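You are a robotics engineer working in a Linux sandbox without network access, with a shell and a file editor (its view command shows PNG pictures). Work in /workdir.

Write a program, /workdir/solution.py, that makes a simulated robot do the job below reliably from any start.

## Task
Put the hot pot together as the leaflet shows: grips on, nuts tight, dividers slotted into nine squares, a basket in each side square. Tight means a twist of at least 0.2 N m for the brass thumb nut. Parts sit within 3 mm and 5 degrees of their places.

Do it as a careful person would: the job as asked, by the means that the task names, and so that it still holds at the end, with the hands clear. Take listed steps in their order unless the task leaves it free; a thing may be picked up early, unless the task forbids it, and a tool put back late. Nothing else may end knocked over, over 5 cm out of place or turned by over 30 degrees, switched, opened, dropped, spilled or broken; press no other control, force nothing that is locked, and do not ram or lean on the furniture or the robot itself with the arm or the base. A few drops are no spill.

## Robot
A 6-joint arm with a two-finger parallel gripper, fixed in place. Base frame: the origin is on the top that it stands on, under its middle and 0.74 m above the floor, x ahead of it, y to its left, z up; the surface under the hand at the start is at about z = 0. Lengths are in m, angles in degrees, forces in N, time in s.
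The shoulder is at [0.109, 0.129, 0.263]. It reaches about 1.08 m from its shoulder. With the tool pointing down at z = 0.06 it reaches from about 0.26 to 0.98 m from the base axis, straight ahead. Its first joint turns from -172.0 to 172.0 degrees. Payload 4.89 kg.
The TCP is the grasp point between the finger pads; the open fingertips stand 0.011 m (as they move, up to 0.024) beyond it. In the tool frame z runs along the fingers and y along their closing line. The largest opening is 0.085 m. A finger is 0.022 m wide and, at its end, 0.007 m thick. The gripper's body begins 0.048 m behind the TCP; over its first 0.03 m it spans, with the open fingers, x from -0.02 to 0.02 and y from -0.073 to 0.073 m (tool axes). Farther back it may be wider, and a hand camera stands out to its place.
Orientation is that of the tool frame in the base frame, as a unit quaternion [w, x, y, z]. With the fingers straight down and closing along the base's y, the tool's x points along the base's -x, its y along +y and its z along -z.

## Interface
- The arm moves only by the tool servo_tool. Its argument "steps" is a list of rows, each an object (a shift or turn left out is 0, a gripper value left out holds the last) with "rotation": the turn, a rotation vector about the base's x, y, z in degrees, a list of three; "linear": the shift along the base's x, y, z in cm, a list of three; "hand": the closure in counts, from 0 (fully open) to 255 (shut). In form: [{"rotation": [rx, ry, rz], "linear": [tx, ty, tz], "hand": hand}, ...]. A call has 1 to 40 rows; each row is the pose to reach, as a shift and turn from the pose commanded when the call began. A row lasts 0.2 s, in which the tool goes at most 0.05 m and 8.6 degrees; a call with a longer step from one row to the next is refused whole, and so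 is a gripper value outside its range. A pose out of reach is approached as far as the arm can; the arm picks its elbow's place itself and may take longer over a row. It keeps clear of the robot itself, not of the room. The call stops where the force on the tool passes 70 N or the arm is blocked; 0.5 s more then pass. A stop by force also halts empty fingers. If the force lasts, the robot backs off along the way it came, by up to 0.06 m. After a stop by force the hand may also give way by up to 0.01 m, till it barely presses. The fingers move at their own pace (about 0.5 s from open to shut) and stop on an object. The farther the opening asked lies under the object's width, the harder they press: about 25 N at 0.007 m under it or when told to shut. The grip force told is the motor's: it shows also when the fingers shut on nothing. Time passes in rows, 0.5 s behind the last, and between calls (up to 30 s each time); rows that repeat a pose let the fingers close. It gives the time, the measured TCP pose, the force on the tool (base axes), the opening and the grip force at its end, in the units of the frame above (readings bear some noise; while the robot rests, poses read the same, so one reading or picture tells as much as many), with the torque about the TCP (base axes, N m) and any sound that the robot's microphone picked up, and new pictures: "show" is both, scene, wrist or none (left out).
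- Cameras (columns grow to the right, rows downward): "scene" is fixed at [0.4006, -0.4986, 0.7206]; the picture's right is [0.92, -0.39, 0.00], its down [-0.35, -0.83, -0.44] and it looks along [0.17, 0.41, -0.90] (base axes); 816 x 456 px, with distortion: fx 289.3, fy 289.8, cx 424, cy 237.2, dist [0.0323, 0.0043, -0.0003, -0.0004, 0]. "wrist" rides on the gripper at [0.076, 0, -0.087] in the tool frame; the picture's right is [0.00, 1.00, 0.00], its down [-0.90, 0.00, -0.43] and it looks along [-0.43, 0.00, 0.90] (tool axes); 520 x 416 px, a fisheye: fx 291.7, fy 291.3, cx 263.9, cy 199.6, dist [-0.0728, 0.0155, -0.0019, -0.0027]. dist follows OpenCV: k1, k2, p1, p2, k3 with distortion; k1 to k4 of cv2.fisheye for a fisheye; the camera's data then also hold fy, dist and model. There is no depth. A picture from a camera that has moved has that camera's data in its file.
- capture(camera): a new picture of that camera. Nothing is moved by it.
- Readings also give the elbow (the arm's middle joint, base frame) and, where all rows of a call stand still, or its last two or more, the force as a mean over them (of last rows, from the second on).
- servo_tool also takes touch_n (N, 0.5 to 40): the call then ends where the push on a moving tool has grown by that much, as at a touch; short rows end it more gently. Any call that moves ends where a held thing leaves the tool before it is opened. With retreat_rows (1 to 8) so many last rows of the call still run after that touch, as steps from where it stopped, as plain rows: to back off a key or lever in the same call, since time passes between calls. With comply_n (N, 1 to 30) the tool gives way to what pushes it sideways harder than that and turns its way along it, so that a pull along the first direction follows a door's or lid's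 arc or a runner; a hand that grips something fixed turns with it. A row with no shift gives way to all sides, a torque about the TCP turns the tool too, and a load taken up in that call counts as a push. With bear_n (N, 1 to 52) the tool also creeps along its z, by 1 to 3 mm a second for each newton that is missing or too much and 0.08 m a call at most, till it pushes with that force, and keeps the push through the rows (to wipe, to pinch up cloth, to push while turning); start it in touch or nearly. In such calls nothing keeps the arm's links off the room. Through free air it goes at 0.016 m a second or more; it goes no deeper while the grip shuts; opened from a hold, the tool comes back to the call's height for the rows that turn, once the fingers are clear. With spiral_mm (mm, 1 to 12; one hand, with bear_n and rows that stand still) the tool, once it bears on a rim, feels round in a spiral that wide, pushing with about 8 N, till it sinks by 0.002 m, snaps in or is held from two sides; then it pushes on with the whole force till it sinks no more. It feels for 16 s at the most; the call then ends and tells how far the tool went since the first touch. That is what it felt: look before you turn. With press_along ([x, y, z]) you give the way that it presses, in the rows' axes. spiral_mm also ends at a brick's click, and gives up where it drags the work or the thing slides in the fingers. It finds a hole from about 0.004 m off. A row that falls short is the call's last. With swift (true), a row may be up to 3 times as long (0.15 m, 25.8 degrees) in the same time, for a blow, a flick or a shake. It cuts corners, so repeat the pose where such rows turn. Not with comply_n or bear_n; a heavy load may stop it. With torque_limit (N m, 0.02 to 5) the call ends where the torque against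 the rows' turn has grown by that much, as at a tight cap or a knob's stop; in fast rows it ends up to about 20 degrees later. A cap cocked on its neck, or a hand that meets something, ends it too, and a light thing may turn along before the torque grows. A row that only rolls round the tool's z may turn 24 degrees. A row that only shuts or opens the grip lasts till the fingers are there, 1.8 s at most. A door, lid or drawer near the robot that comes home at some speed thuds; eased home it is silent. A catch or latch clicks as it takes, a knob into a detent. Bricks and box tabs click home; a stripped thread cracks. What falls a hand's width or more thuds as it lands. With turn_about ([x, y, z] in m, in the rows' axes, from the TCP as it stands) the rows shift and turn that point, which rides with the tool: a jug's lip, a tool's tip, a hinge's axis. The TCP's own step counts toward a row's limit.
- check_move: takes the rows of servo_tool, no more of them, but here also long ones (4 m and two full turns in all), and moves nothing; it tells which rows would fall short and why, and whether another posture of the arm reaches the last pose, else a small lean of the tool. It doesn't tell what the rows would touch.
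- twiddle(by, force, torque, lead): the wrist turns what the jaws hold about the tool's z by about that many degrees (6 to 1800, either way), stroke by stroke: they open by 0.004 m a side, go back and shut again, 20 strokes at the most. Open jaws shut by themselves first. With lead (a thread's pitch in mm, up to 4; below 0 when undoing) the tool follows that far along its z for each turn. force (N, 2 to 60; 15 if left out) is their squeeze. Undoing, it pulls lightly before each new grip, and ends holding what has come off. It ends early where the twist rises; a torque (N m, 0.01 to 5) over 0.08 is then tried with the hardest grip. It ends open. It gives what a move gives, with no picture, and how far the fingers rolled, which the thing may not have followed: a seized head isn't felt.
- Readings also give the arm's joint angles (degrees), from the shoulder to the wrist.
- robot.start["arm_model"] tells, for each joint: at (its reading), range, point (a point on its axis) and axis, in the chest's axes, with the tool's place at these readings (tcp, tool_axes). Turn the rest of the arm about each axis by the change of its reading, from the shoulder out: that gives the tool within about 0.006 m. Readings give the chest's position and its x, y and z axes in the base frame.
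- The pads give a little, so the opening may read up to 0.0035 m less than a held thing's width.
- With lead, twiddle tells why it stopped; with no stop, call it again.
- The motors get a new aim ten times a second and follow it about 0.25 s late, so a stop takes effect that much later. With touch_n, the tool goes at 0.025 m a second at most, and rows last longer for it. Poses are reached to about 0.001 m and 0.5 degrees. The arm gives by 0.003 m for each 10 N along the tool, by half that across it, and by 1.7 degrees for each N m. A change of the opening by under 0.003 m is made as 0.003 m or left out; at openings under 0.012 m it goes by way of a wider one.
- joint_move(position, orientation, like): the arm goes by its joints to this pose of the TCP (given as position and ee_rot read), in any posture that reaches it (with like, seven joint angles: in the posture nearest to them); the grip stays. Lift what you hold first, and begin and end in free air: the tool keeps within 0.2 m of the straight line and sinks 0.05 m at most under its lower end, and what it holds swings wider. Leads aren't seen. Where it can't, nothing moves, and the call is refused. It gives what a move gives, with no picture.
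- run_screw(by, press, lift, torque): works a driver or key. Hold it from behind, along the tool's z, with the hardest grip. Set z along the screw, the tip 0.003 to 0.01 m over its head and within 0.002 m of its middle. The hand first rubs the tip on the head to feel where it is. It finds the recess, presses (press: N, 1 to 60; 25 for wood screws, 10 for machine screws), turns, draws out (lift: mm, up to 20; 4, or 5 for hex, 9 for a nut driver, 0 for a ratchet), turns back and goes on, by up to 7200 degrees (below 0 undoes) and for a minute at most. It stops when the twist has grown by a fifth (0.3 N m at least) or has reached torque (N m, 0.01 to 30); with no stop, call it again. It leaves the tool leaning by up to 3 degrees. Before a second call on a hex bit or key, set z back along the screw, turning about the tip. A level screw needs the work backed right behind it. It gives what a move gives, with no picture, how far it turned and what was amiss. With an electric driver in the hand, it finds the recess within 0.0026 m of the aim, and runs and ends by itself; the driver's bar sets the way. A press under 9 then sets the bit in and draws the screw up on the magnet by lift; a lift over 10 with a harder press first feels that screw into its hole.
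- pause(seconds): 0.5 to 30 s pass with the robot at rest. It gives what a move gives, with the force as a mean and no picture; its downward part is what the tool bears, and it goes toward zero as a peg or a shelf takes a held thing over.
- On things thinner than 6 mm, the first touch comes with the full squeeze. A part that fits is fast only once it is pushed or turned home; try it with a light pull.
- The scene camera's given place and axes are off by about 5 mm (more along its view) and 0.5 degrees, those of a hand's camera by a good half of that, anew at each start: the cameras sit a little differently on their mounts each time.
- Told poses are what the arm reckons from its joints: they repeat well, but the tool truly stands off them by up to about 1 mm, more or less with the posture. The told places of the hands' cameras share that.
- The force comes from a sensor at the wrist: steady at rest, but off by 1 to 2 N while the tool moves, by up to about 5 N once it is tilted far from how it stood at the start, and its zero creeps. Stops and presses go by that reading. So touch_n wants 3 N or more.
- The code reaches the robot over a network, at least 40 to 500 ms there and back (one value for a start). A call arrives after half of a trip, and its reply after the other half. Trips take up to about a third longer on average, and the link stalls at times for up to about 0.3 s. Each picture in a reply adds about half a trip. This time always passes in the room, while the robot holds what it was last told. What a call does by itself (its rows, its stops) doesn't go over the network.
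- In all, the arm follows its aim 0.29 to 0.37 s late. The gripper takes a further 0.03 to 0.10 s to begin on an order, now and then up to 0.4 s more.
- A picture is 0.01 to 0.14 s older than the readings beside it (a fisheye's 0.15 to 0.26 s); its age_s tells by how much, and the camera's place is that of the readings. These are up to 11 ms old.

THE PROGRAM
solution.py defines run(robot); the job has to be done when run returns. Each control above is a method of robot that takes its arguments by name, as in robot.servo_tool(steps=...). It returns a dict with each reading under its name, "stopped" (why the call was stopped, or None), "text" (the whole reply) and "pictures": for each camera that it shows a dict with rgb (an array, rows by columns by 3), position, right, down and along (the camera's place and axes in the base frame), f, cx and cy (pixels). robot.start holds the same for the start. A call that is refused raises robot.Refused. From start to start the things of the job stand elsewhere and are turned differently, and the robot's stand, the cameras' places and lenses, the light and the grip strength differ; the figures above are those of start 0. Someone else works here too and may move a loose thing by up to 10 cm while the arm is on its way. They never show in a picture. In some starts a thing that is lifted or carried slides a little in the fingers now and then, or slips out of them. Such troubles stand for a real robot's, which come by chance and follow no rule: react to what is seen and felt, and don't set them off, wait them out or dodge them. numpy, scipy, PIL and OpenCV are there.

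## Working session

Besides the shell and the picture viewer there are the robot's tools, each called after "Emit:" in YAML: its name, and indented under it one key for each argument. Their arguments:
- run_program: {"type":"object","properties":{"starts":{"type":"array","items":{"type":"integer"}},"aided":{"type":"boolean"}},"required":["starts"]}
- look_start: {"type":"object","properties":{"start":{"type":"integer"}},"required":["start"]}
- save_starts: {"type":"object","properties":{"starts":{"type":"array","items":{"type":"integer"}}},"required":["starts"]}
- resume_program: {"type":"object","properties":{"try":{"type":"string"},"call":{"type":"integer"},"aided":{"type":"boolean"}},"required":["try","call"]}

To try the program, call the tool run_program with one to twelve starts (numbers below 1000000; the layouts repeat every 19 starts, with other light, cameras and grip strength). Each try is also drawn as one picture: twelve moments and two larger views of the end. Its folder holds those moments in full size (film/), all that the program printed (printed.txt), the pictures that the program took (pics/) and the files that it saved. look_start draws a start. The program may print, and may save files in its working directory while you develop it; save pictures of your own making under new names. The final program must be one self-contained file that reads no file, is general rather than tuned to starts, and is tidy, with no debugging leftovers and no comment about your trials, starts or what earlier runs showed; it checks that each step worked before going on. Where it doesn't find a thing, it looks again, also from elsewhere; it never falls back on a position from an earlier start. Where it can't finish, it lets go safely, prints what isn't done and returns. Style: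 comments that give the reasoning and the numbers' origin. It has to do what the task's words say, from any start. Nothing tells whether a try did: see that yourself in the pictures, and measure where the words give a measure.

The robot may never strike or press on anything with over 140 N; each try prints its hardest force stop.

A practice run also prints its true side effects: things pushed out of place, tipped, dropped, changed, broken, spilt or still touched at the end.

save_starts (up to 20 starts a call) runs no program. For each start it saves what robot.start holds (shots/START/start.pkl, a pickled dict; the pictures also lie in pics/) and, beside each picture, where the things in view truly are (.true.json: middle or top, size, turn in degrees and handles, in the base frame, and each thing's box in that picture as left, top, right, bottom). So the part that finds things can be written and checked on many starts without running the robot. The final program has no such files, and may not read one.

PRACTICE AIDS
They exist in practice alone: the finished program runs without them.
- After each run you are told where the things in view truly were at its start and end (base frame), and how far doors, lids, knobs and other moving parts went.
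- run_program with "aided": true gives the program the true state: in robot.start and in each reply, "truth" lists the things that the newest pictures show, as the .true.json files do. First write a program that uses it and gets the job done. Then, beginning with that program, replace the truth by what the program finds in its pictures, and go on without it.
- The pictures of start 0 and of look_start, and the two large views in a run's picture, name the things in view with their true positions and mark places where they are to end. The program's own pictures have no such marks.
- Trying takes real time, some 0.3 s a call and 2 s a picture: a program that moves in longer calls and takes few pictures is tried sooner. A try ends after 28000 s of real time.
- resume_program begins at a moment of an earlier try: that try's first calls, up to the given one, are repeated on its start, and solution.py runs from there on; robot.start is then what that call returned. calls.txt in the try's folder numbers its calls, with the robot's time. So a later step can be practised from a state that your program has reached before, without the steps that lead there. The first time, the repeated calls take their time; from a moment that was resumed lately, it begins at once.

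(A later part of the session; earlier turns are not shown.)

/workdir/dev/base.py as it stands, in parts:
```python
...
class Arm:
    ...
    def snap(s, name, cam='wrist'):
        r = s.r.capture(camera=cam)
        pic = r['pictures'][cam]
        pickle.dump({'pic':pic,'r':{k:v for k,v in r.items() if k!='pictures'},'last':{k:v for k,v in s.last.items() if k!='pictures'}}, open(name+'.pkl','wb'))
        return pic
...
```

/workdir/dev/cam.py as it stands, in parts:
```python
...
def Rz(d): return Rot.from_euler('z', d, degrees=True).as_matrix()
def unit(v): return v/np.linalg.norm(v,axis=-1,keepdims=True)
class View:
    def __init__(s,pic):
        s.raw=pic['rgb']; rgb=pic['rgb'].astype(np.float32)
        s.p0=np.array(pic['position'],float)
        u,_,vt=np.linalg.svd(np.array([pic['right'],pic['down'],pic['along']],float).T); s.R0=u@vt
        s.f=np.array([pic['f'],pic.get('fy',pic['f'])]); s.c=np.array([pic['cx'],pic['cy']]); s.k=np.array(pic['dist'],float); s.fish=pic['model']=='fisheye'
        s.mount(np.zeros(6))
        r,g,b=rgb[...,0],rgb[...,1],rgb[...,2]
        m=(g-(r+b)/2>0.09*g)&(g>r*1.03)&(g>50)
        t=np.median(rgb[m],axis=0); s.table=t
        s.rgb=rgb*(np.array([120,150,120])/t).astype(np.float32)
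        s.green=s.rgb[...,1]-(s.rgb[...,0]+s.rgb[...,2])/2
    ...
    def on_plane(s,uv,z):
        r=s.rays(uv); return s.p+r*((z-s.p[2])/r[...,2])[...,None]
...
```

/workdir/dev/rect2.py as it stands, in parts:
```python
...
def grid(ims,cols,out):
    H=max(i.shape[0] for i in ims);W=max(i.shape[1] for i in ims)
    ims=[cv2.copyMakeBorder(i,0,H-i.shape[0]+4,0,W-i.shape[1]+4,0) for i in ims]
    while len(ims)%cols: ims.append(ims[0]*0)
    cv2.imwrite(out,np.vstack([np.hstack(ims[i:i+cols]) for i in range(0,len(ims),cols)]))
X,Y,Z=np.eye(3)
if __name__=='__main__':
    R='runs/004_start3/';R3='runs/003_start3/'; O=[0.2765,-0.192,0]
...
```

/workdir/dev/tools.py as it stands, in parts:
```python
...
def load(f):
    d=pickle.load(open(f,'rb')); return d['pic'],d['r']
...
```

View /workdir/v/a.png

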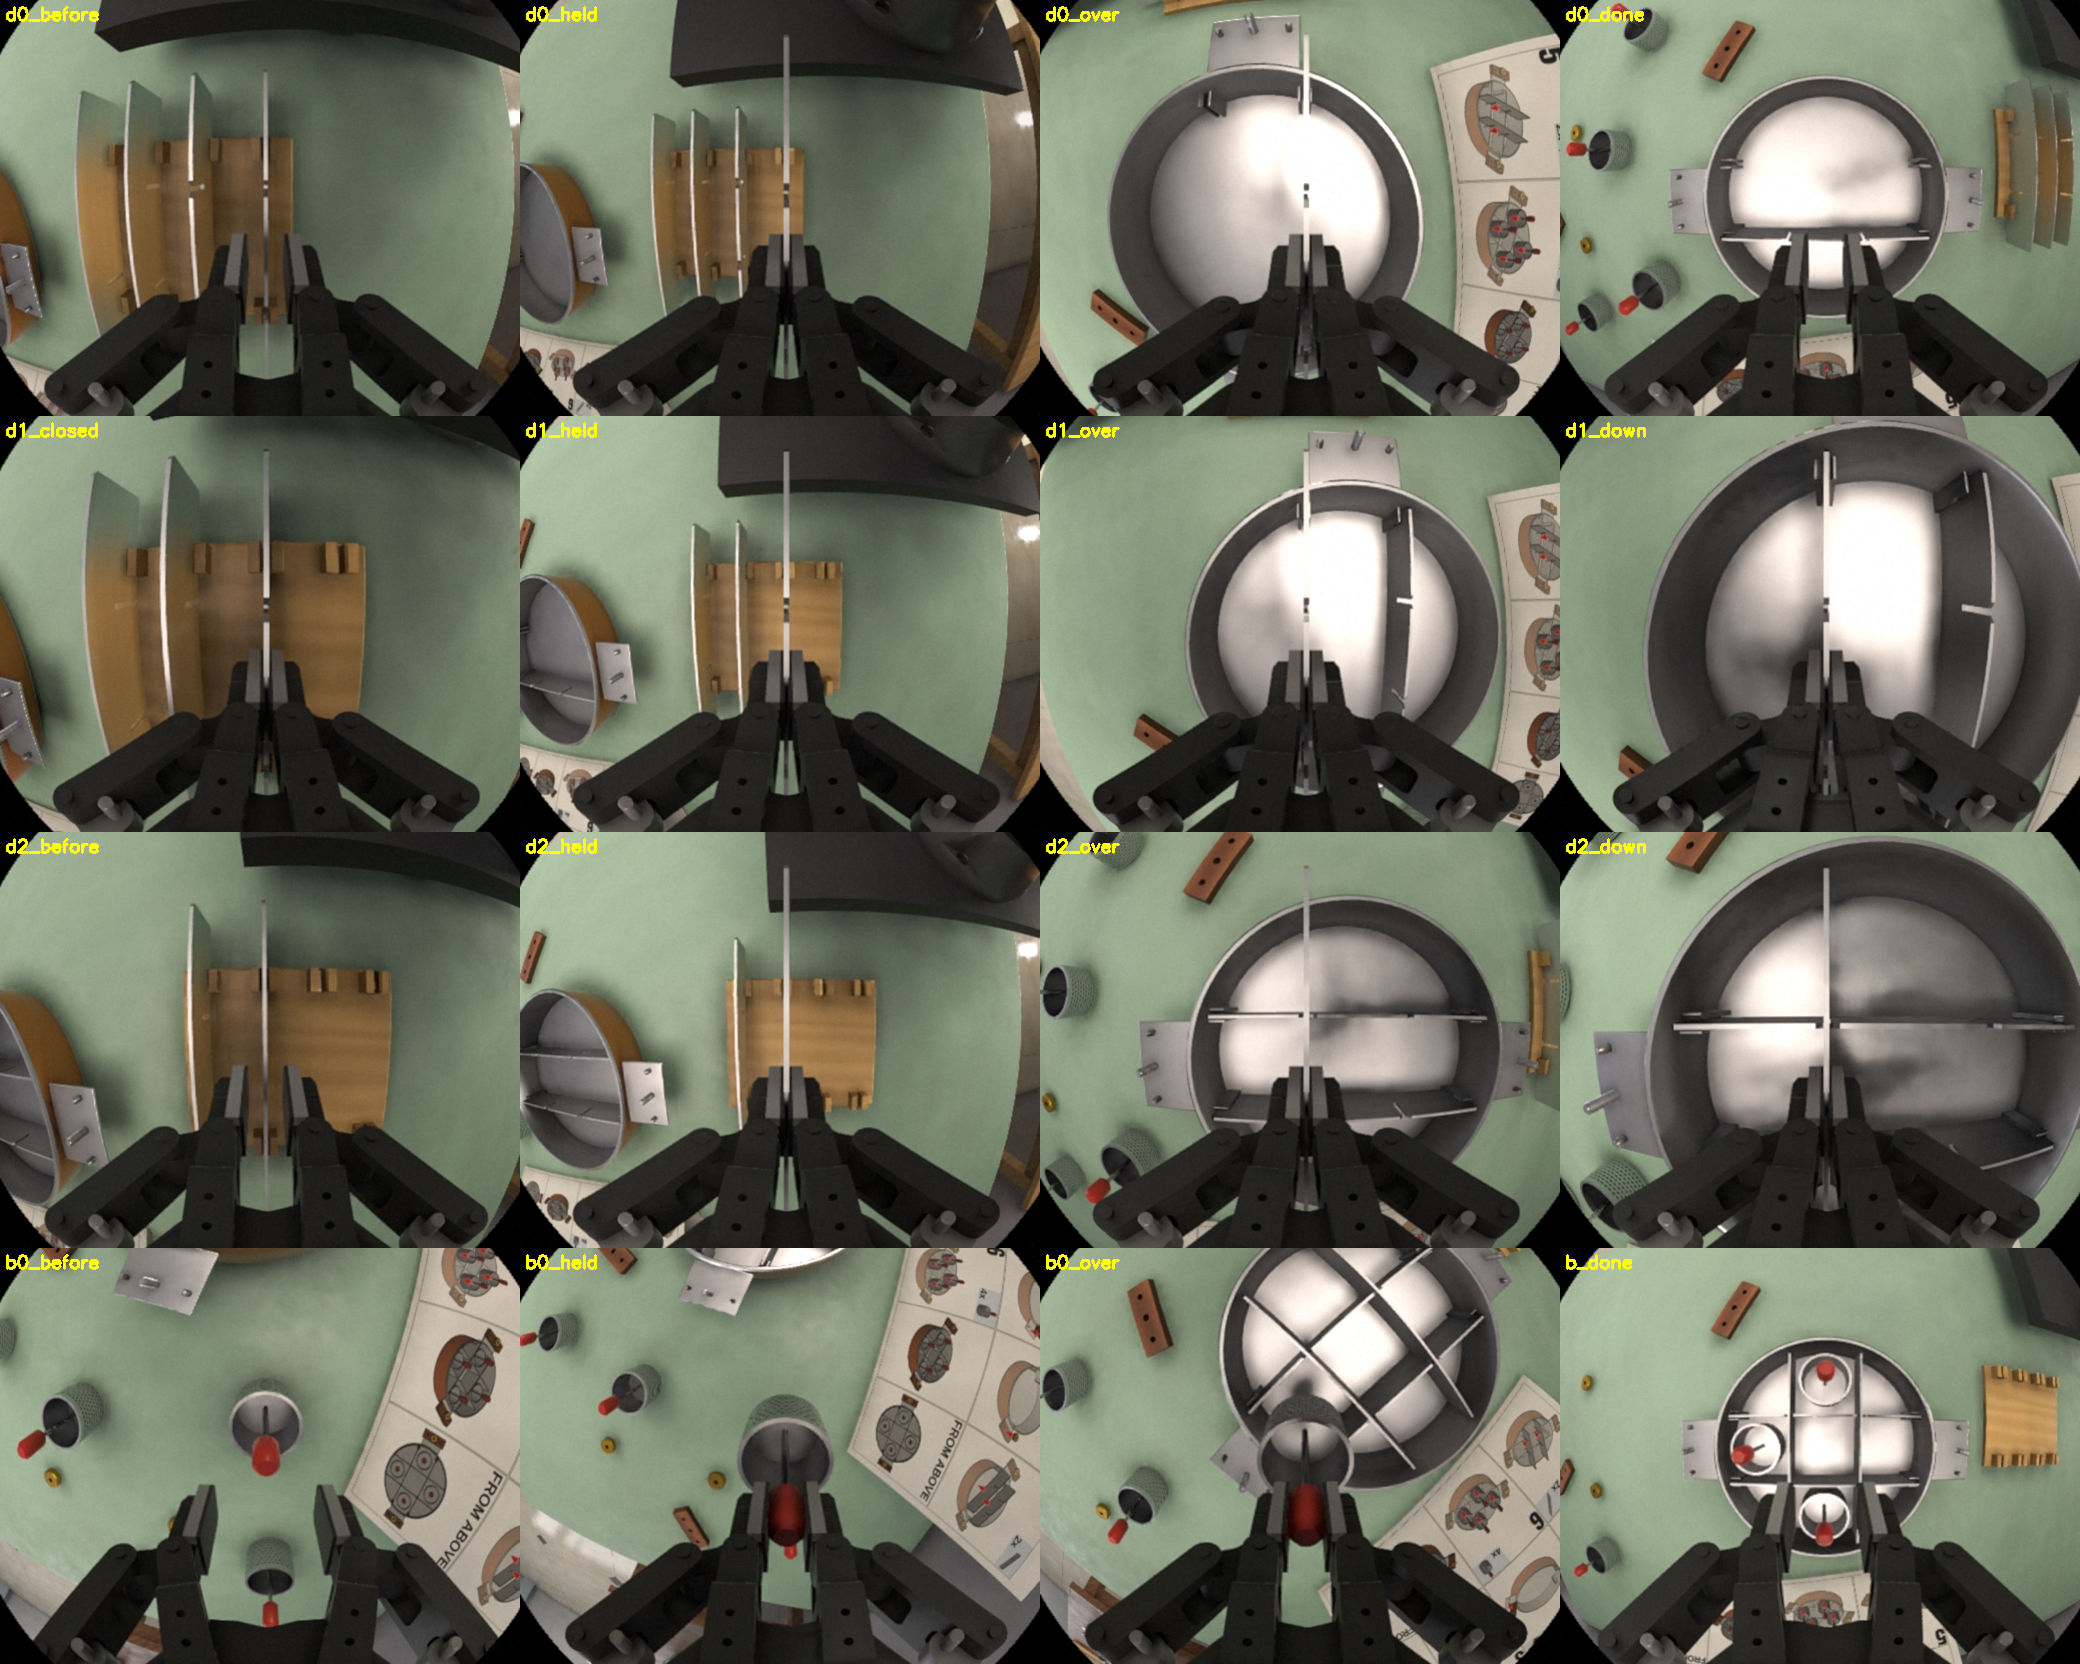

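View /workdir/v/b.png

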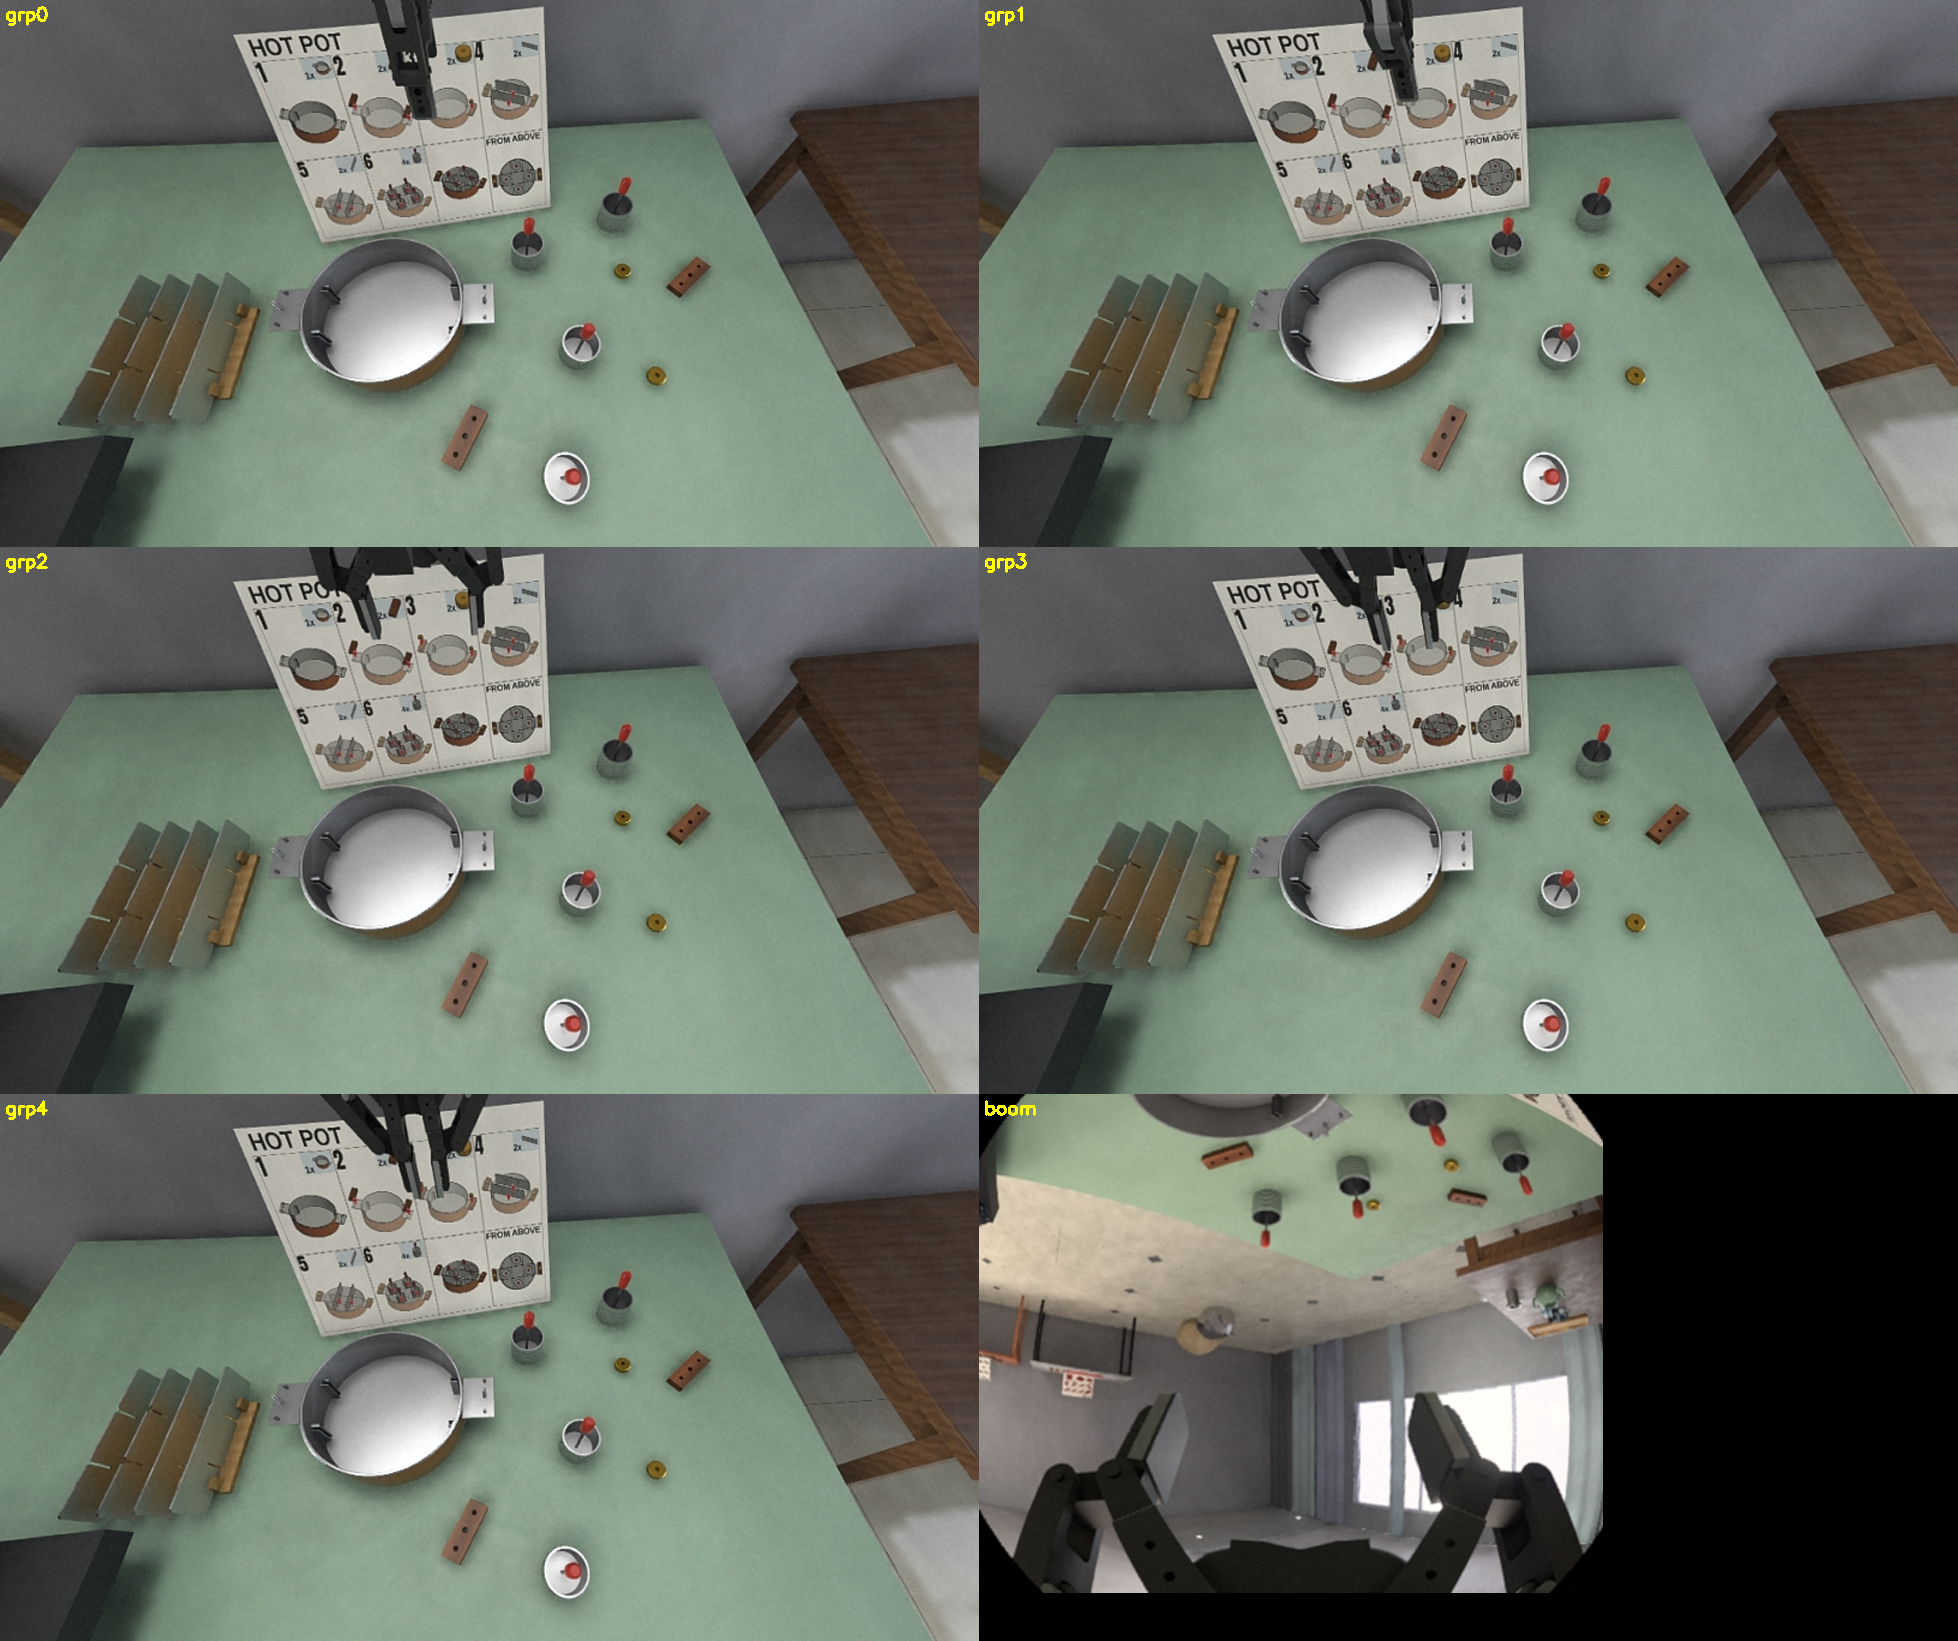

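```bash
cd /workdir; cat >> dev/cam.py <<'EOF'
class Scene(View):
    def project(s,P):
        q=(np.asarray(P,float)-s.p)@s.R
        z=np.maximum(q[...,2:],1e-3); x=q[...,:2]/z; r2=(x*x).sum(-1,keepdims=True); k=s.k
        return x*(1+r2*(k[0]+r2*k[1]))*s.f+s.c
    def rays(s,uv):
        d=(np.asarray(uv,float)-s.c)/s.f; x=d.copy(); k=s.k
        for _ in range(10):
            r2=(x*x).sum(-1,keepdims=True); x=d/(1+r2*(k[0]+r2*k[1]))
        return unit(np.concatenate([x,np.ones_like(x[...,:1])],-1))@s.R.T
EOF
cat > dev/rect3.py <<'EOF'
import sys; sys.path.insert(0,'dev')
from rect2 import *
def rs(st,org,yaw,o,a,b,ra,rb,s=2,gain=1,step=20,cam='scene'):
    d=pickle.load(open(f'shots/{st}/start.pkl','rb')); v=(Scene if cam=='scene' else View)(d['pictures'][cam]); A=Rz(yaw)
    c=np.array(d['position'] if org is None else org)
    U,V=np.meshgrid(np.arange(ra[0],ra[1],1/s),np.arange(rb[1],rb[0],-1/s))
    Xx=(np.array(o)+U[...,None]*np.array(a)+V[...,None]*np.array(b))/1000@A.T+c
    uv=v.project(Xx).astype(np.float32); im=cv2.remap(v.raw[:,:,::-1].copy(),uv[...,0],uv[...,1],cv2.INTER_CUBIC)
    im=np.clip(im*float(gain),0,255).astype(np.uint8)
    for u in range(math.ceil(ra[0]/step)*step,ra[1],step):
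        for w in range(math.ceil(rb[0]/step)*step,rb[1],step):
            cv2.circle(im,(int((u-ra[0])*s),int((rb[1]-w)*s)),1,(0,0,255),-1)
        cv2.putText(im,str(u),(int((u-ra[0])*s)-10,12),0,0.35,(255,255,0))
    for w in range(math.ceil(rb[0]/step)*step,rb[1],step): cv2.putText(im,str(w),(0,int((rb[1]-w)*s)+4),0,0.4,(255,255,0))
    cv2.putText(im,str(st),(30,35),0,0.6,(0,255,255)); return im
if __name__=='__main__':
  grid([rs(0,None,0,[0,0,0],X,Z,(-140,140),(-30,220),gain=1.6),rs(14,None,0,[0,0,0],X,Z,(-140,140),(-30,220),gain=1.6),rs(1,None,0,[0,0,0],X,Z,(-140,140),(-30,220),gain=1.6),
      rs(15,None,0,[0,0,0],Y,Z,(-140,140),(-30,220),gain=1.6),rs(8,None,0,[0,0,0],Y,Z,(-140,140),(-30,220),gain=1.6),rs(3,None,0,[-76,0,0],Y,Z,(-140,140),(-30,220),gain=1.6),
      rs(0,[0,0,0],0,[0,0,100],X,Y,(-250,300),(-250,250),1,1.6,50),rs(2,[0,0,0],0,[0,0,100],X,Y,(-250,300),(-250,250),1,1.6,50),rs(4,[0,0,0],0,[0,0,100],X,Y,(-250,300),(-250,250),1,1.6,50)],3,'v/a.png')
  # leaflet corners by triangulation
  v=Scene(pickle.load(open('shots/3/start.pkl','rb'))['pictures']['scene'])
  c=np.array([0.583,-0.55,0]);A=Rz(-83)
  for uv,z in (((235/1.2,35/1.2),0.265),((543/1.2,8/1.2),0.265),((320/1.2,242/1.2),0),((549/1.2,207/1.2),0)):
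    print(((v.on_plane(np.array(uv),z)-c)@A).round(3))
EOF
python3 dev/rect3.py
```

```text
[-0.223  0.078  0.265]
[0.213 0.071 0.265]
[-0.225 -0.083  0.   ]
[ 0.209 -0.087  0.   ]
```

View /workdir/v/a.png

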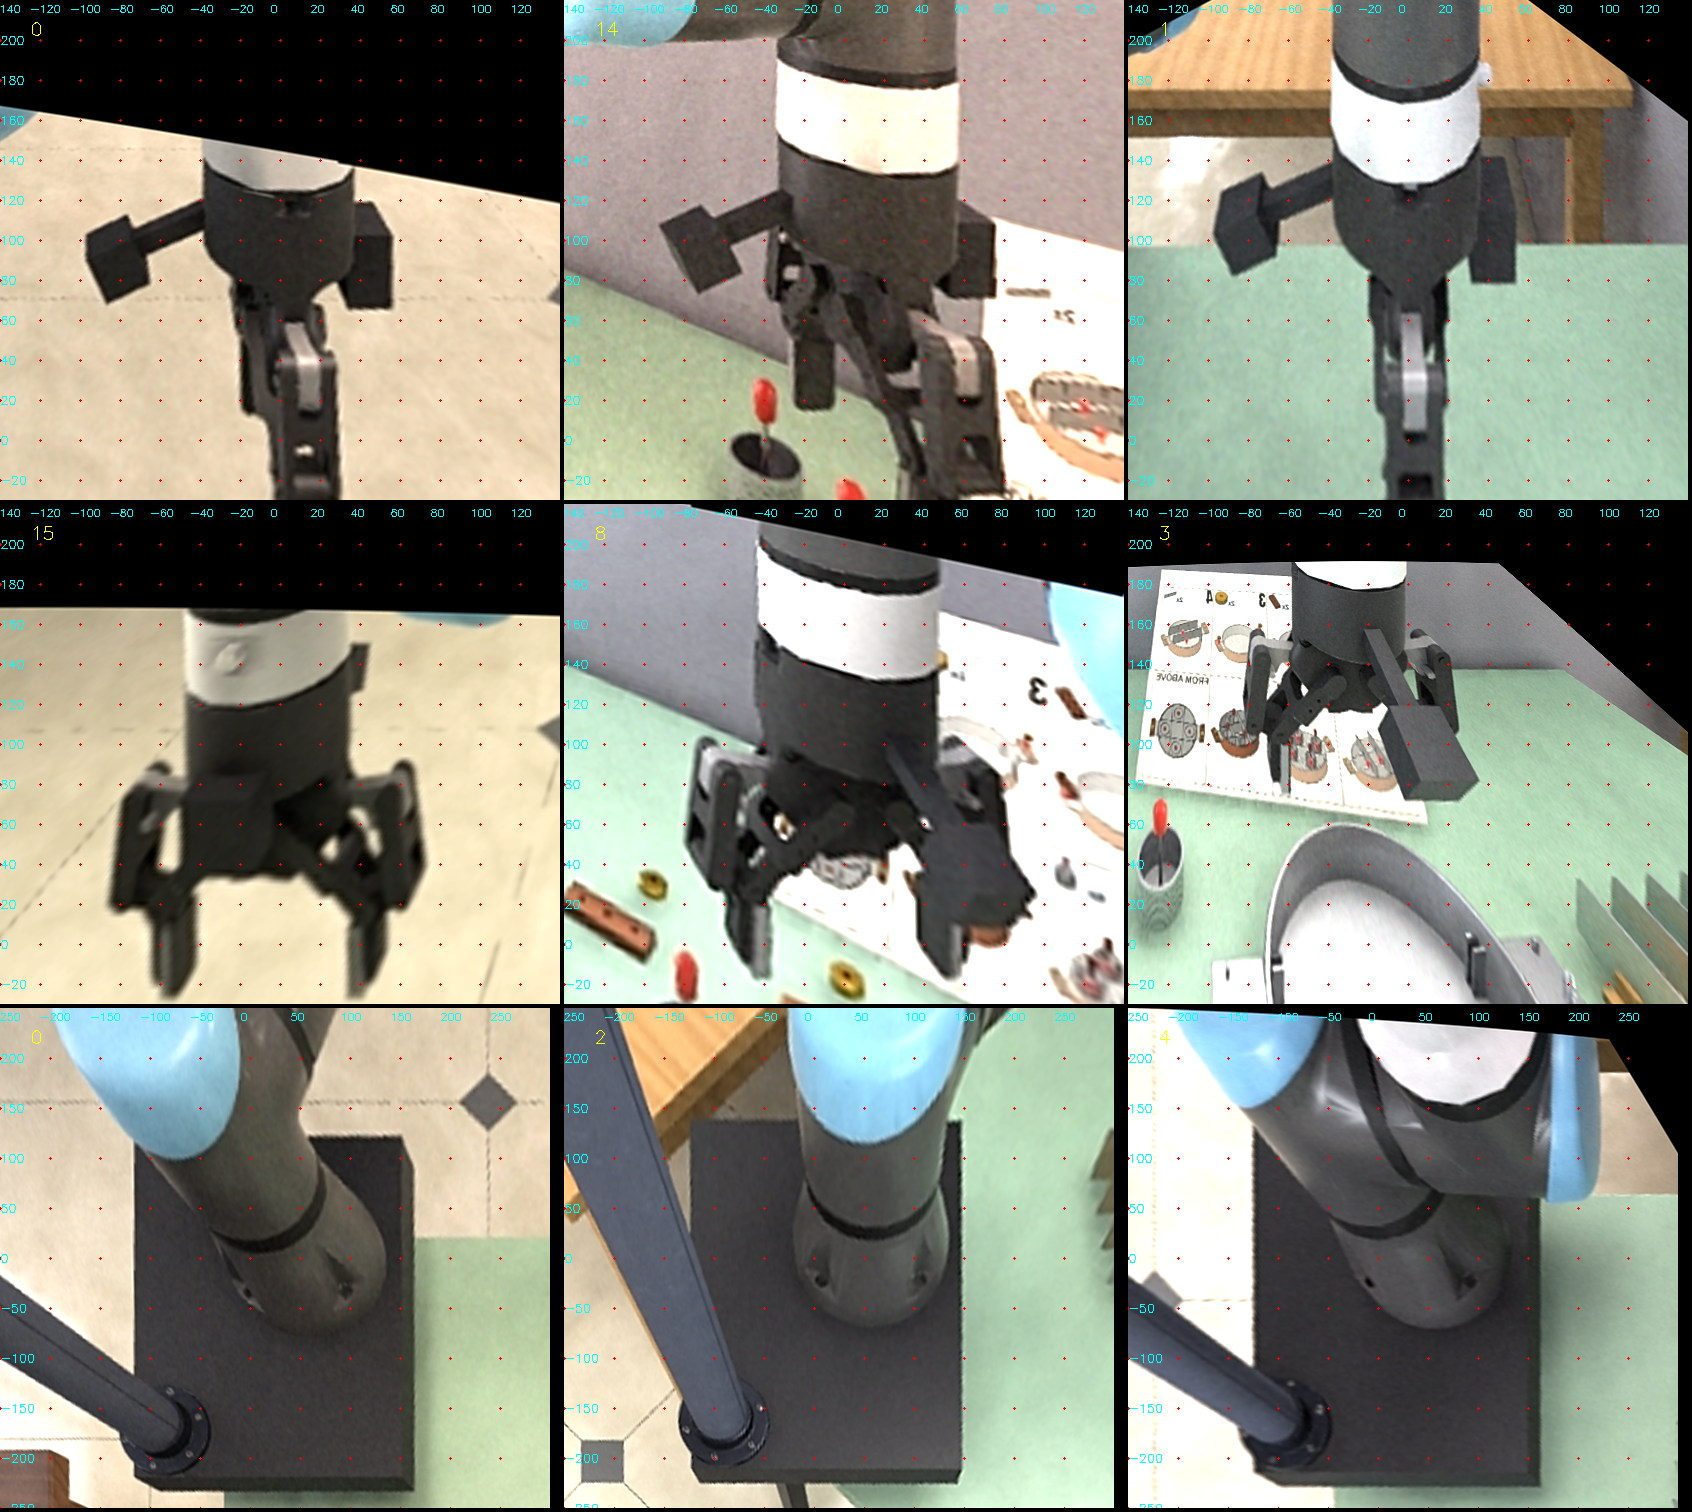

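```bash
cd /workdir; ls; ls dev runs v | head -120; cat dev/base.py; cat dev/cam.py
```

```text
dev
pics
runs
shots
solution.py
start0
v
dev:
above.py
base.py
cam.py
e1.py
e2.py
e3.py
e4.py
e5.py
e6.py
fit1.npy
fit1.py
rect1.py
rect2.py
rect3.py
sheet.py
tools.py

runs:
002_start1
003_start3
004_start3
005_start3
006_start3
007_start3
008_start3
009_start3

v:
a.png
b.png
scenes0.png
scenes1.png
scenes2.png
scenes3.png
import math, pickle
import numpy as np
import cv2
from scipy.spatial.transform import Rotation as Rot

def quat_R(q):
    return Rot.from_quat([q[1], q[2], q[3], q[0]]).as_matrix()
def R_quat(R):
    x,y,z,w=Rot.from_matrix(R).as_quat(); return [w,x,y,z]
def Rz(d):
    return Rot.from_euler('z', d, degrees=True).as_matrix()
def down(yaw, pitch=0.0):
    """tool down, camera looks toward heading yaw; pitch leans the fingers toward heading"""
    return Rz(yaw) @ Rot.from_euler('y', -pitch, degrees=True).as_matrix() @ np.diag([-1., 1., -1.])

class Arm:
    def __init__(s, robot):
        s.r = robot; s.last = robot.start
        s.p = np.array(s.last['position']); s.R = quat_R(s.last['ee_rot']); s.log=[]
    def take(s, r):
        s.last = r; return r
    def rows(s, p, R, step=0.045, turn=8.0):
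        rv = Rot.from_matrix(R @ s.R.T).as_rotvec(degrees=True); d = np.array(p) - s.p
        n = max(1, math.ceil(np.linalg.norm(d)/step), math.ceil(np.linalg.norm(rv)/turn))
        return [{'linear': list(d*100*(i+1)/n), 'rotation': list(rv*(i+1)/n)} for i in range(n)]
    def move(s, p, R=None, hand=None, step=0.045, turn=8.0, hold=0, **kw):
        R = s.R if R is None else R
        rows = s.rows(p, R, step, turn)
        rows += [dict(rows[-1]) for _ in range(hold)]
        if hand is not None:
            for w in rows: w['hand'] = hand
        r = s.take(s.r.servo_tool(steps=rows, **kw))
        if r['stopped'] or 'out of reach' in r['text']:
            print('STOP', r['stopped'], 'out of reach' in r['text'])
            s.p = np.array(r['position']); s.R = quat_R(r['ee_rot'])
        else:
            s.p = np.array(p, float); s.R = R
        return r
    def snap(s, name, cam='wrist'):
        r = s.r.capture(camera=cam)
        pic = r['pictures'][cam]
        pickle.dump({'pic':pic,'r':{k:v for k,v in r.items() if k!='pictures'},'last':{k:v for k,v in s.last.items() if k!='pictures'}}, open(name+'.pkl','wb'))
        return pic
    def look_at(s, pt, dist, yaw, pitch=0, name=None):
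        R = down(yaw, pitch)
        al = R @ np.array([-0.43,0,0.903]); c = R @ np.array([0.076,0,-0.087])
        s.move(np.array(pt) - al*dist - c, R, hold=1)
        return s.snap(name)
def cnt(w): return float(np.interp(w,[0,0.0099,0.0211,0.032,0.0419,0.064,0.0851],[255,224,192,160,128,64,0]))
def show(tag,r):
    print(tag,r['clock'],r['position'],r['ee_rot'],'F',r['ft_force'],'T',r['ft_torque'],'op',r['opening'],r['grip_force'],r['stopped'], {k:v for k,v in r.items() if k not in ('text','pictures','clock','position','ee_rot','ft_force','ft_torque','opening','grip_force','stopped','joint angles','elbow','chest position','chest axes','truth',"joints allow a turn about the tool's z of")})
import math, numpy as np, cv2
from scipy.spatial.transform import Rotation as Rot
from scipy.optimize import least_squares
from scipy import ndimage as ndi
def Rz(d): return Rot.from_euler('z', d, degrees=True).as_matrix()
def unit(v): return v/np.linalg.norm(v,axis=-1,keepdims=True)
class View:
    def __init__(s,pic):
        s.raw=pic['rgb']; rgb=pic['rgb'].astype(np.float32)
        s.p0=np.array(pic['position'],float)
        u,_,vt=np.linalg.svd(np.array([pic['right'],pic['down'],pic['along']],float).T); s.R0=u@vt
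        s.f=np.array([pic['f'],pic.get('fy',pic['f'])]); s.c=np.array([pic['cx'],pic['cy']]); s.k=np.array(pic['dist'],float); s.fish=pic['model']=='fisheye'
        s.mount(np.zeros(6))
        r,g,b=rgb[...,0],rgb[...,1],rgb[...,2]
        m=(g-(r+b)/2>0.09*g)&(g>r*1.03)&(g>50)
        t=np.median(rgb[m],axis=0); s.table=t
        s.rgb=rgb*(np.array([120,150,120])/t).astype(np.float32)
        s.green=s.rgb[...,1]-(s.rgb[...,0]+s.rgb[...,2])/2
    def mount(s,m):
        s.p=s.p0+s.R0@m[:3]; s.R=s.R0@Rot.from_rotvec(m[3:6]).as_matrix()
    def project(s,P):
        q=(np.asarray(P,float)-s.p)@s.R
        r=np.hypot(q[...,0],q[...,1])+1e-12; th=np.arctan2(r,q[...,2]); t2=th*th; k=s.k
        d=th*(1+t2*(k[0]+t2*(k[1]+t2*(k[2]+t2*k[3]))))
        return q[...,:2]*(d/r)[...,None]*s.f+s.c
    def rays(s,uv):
        x=(np.asarray(uv,float)-s.c)/s.f; d=np.linalg.norm(x,axis=-1)+1e-12; th=d.copy(); k=s.k
        for _ in range(8):
            t2=th*th; th=d/(1+t2*(k[0]+t2*(k[1]+t2*(k[2]+t2*k[3]))))
        q=np.concatenate([x*(np.sin(th)/d)[...,None],np.cos(th)[...,None]],-1)
        return q@s.R.T
    def on_plane(s,uv,z):
        r=s.rays(uv); return s.p+r*((z-s.p[2])/r[...,2])[...,None]
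def sample(img,uv):
    uv=np.asarray(uv,np.float32); sh=uv.shape[:-1]
    if img.ndim==2: return ndi.map_coordinates(img,[uv[...,1].ravel(),uv[...,0].ravel()],order=1,cval=np.nan).reshape(sh)
    return np.stack([sample(img[...,i],uv) for i in range(3)],-1)
class Scene(View):
    def project(s,P):
        q=(np.asarray(P,float)-s.p)@s.R
        z=np.maximum(q[...,2:],1e-3); x=q[...,:2]/z; r2=(x*x).sum(-1,keepdims=True); k=s.k
        return x*(1+r2*(k[0]+r2*k[1]))*s.f+s.c
    def rays(s,uv):
        d=(np.asarray(uv,float)-s.c)/s.f; x=d.copy(); k=s.k
        for _ in range(10):
            r2=(x*x).sum(-1,keepdims=True); x=d/(1+r2*(k[0]+r2*k[1]))
        return unit(np.concatenate([x,np.ones_like(x[...,:1])],-1))@s.R.T
```

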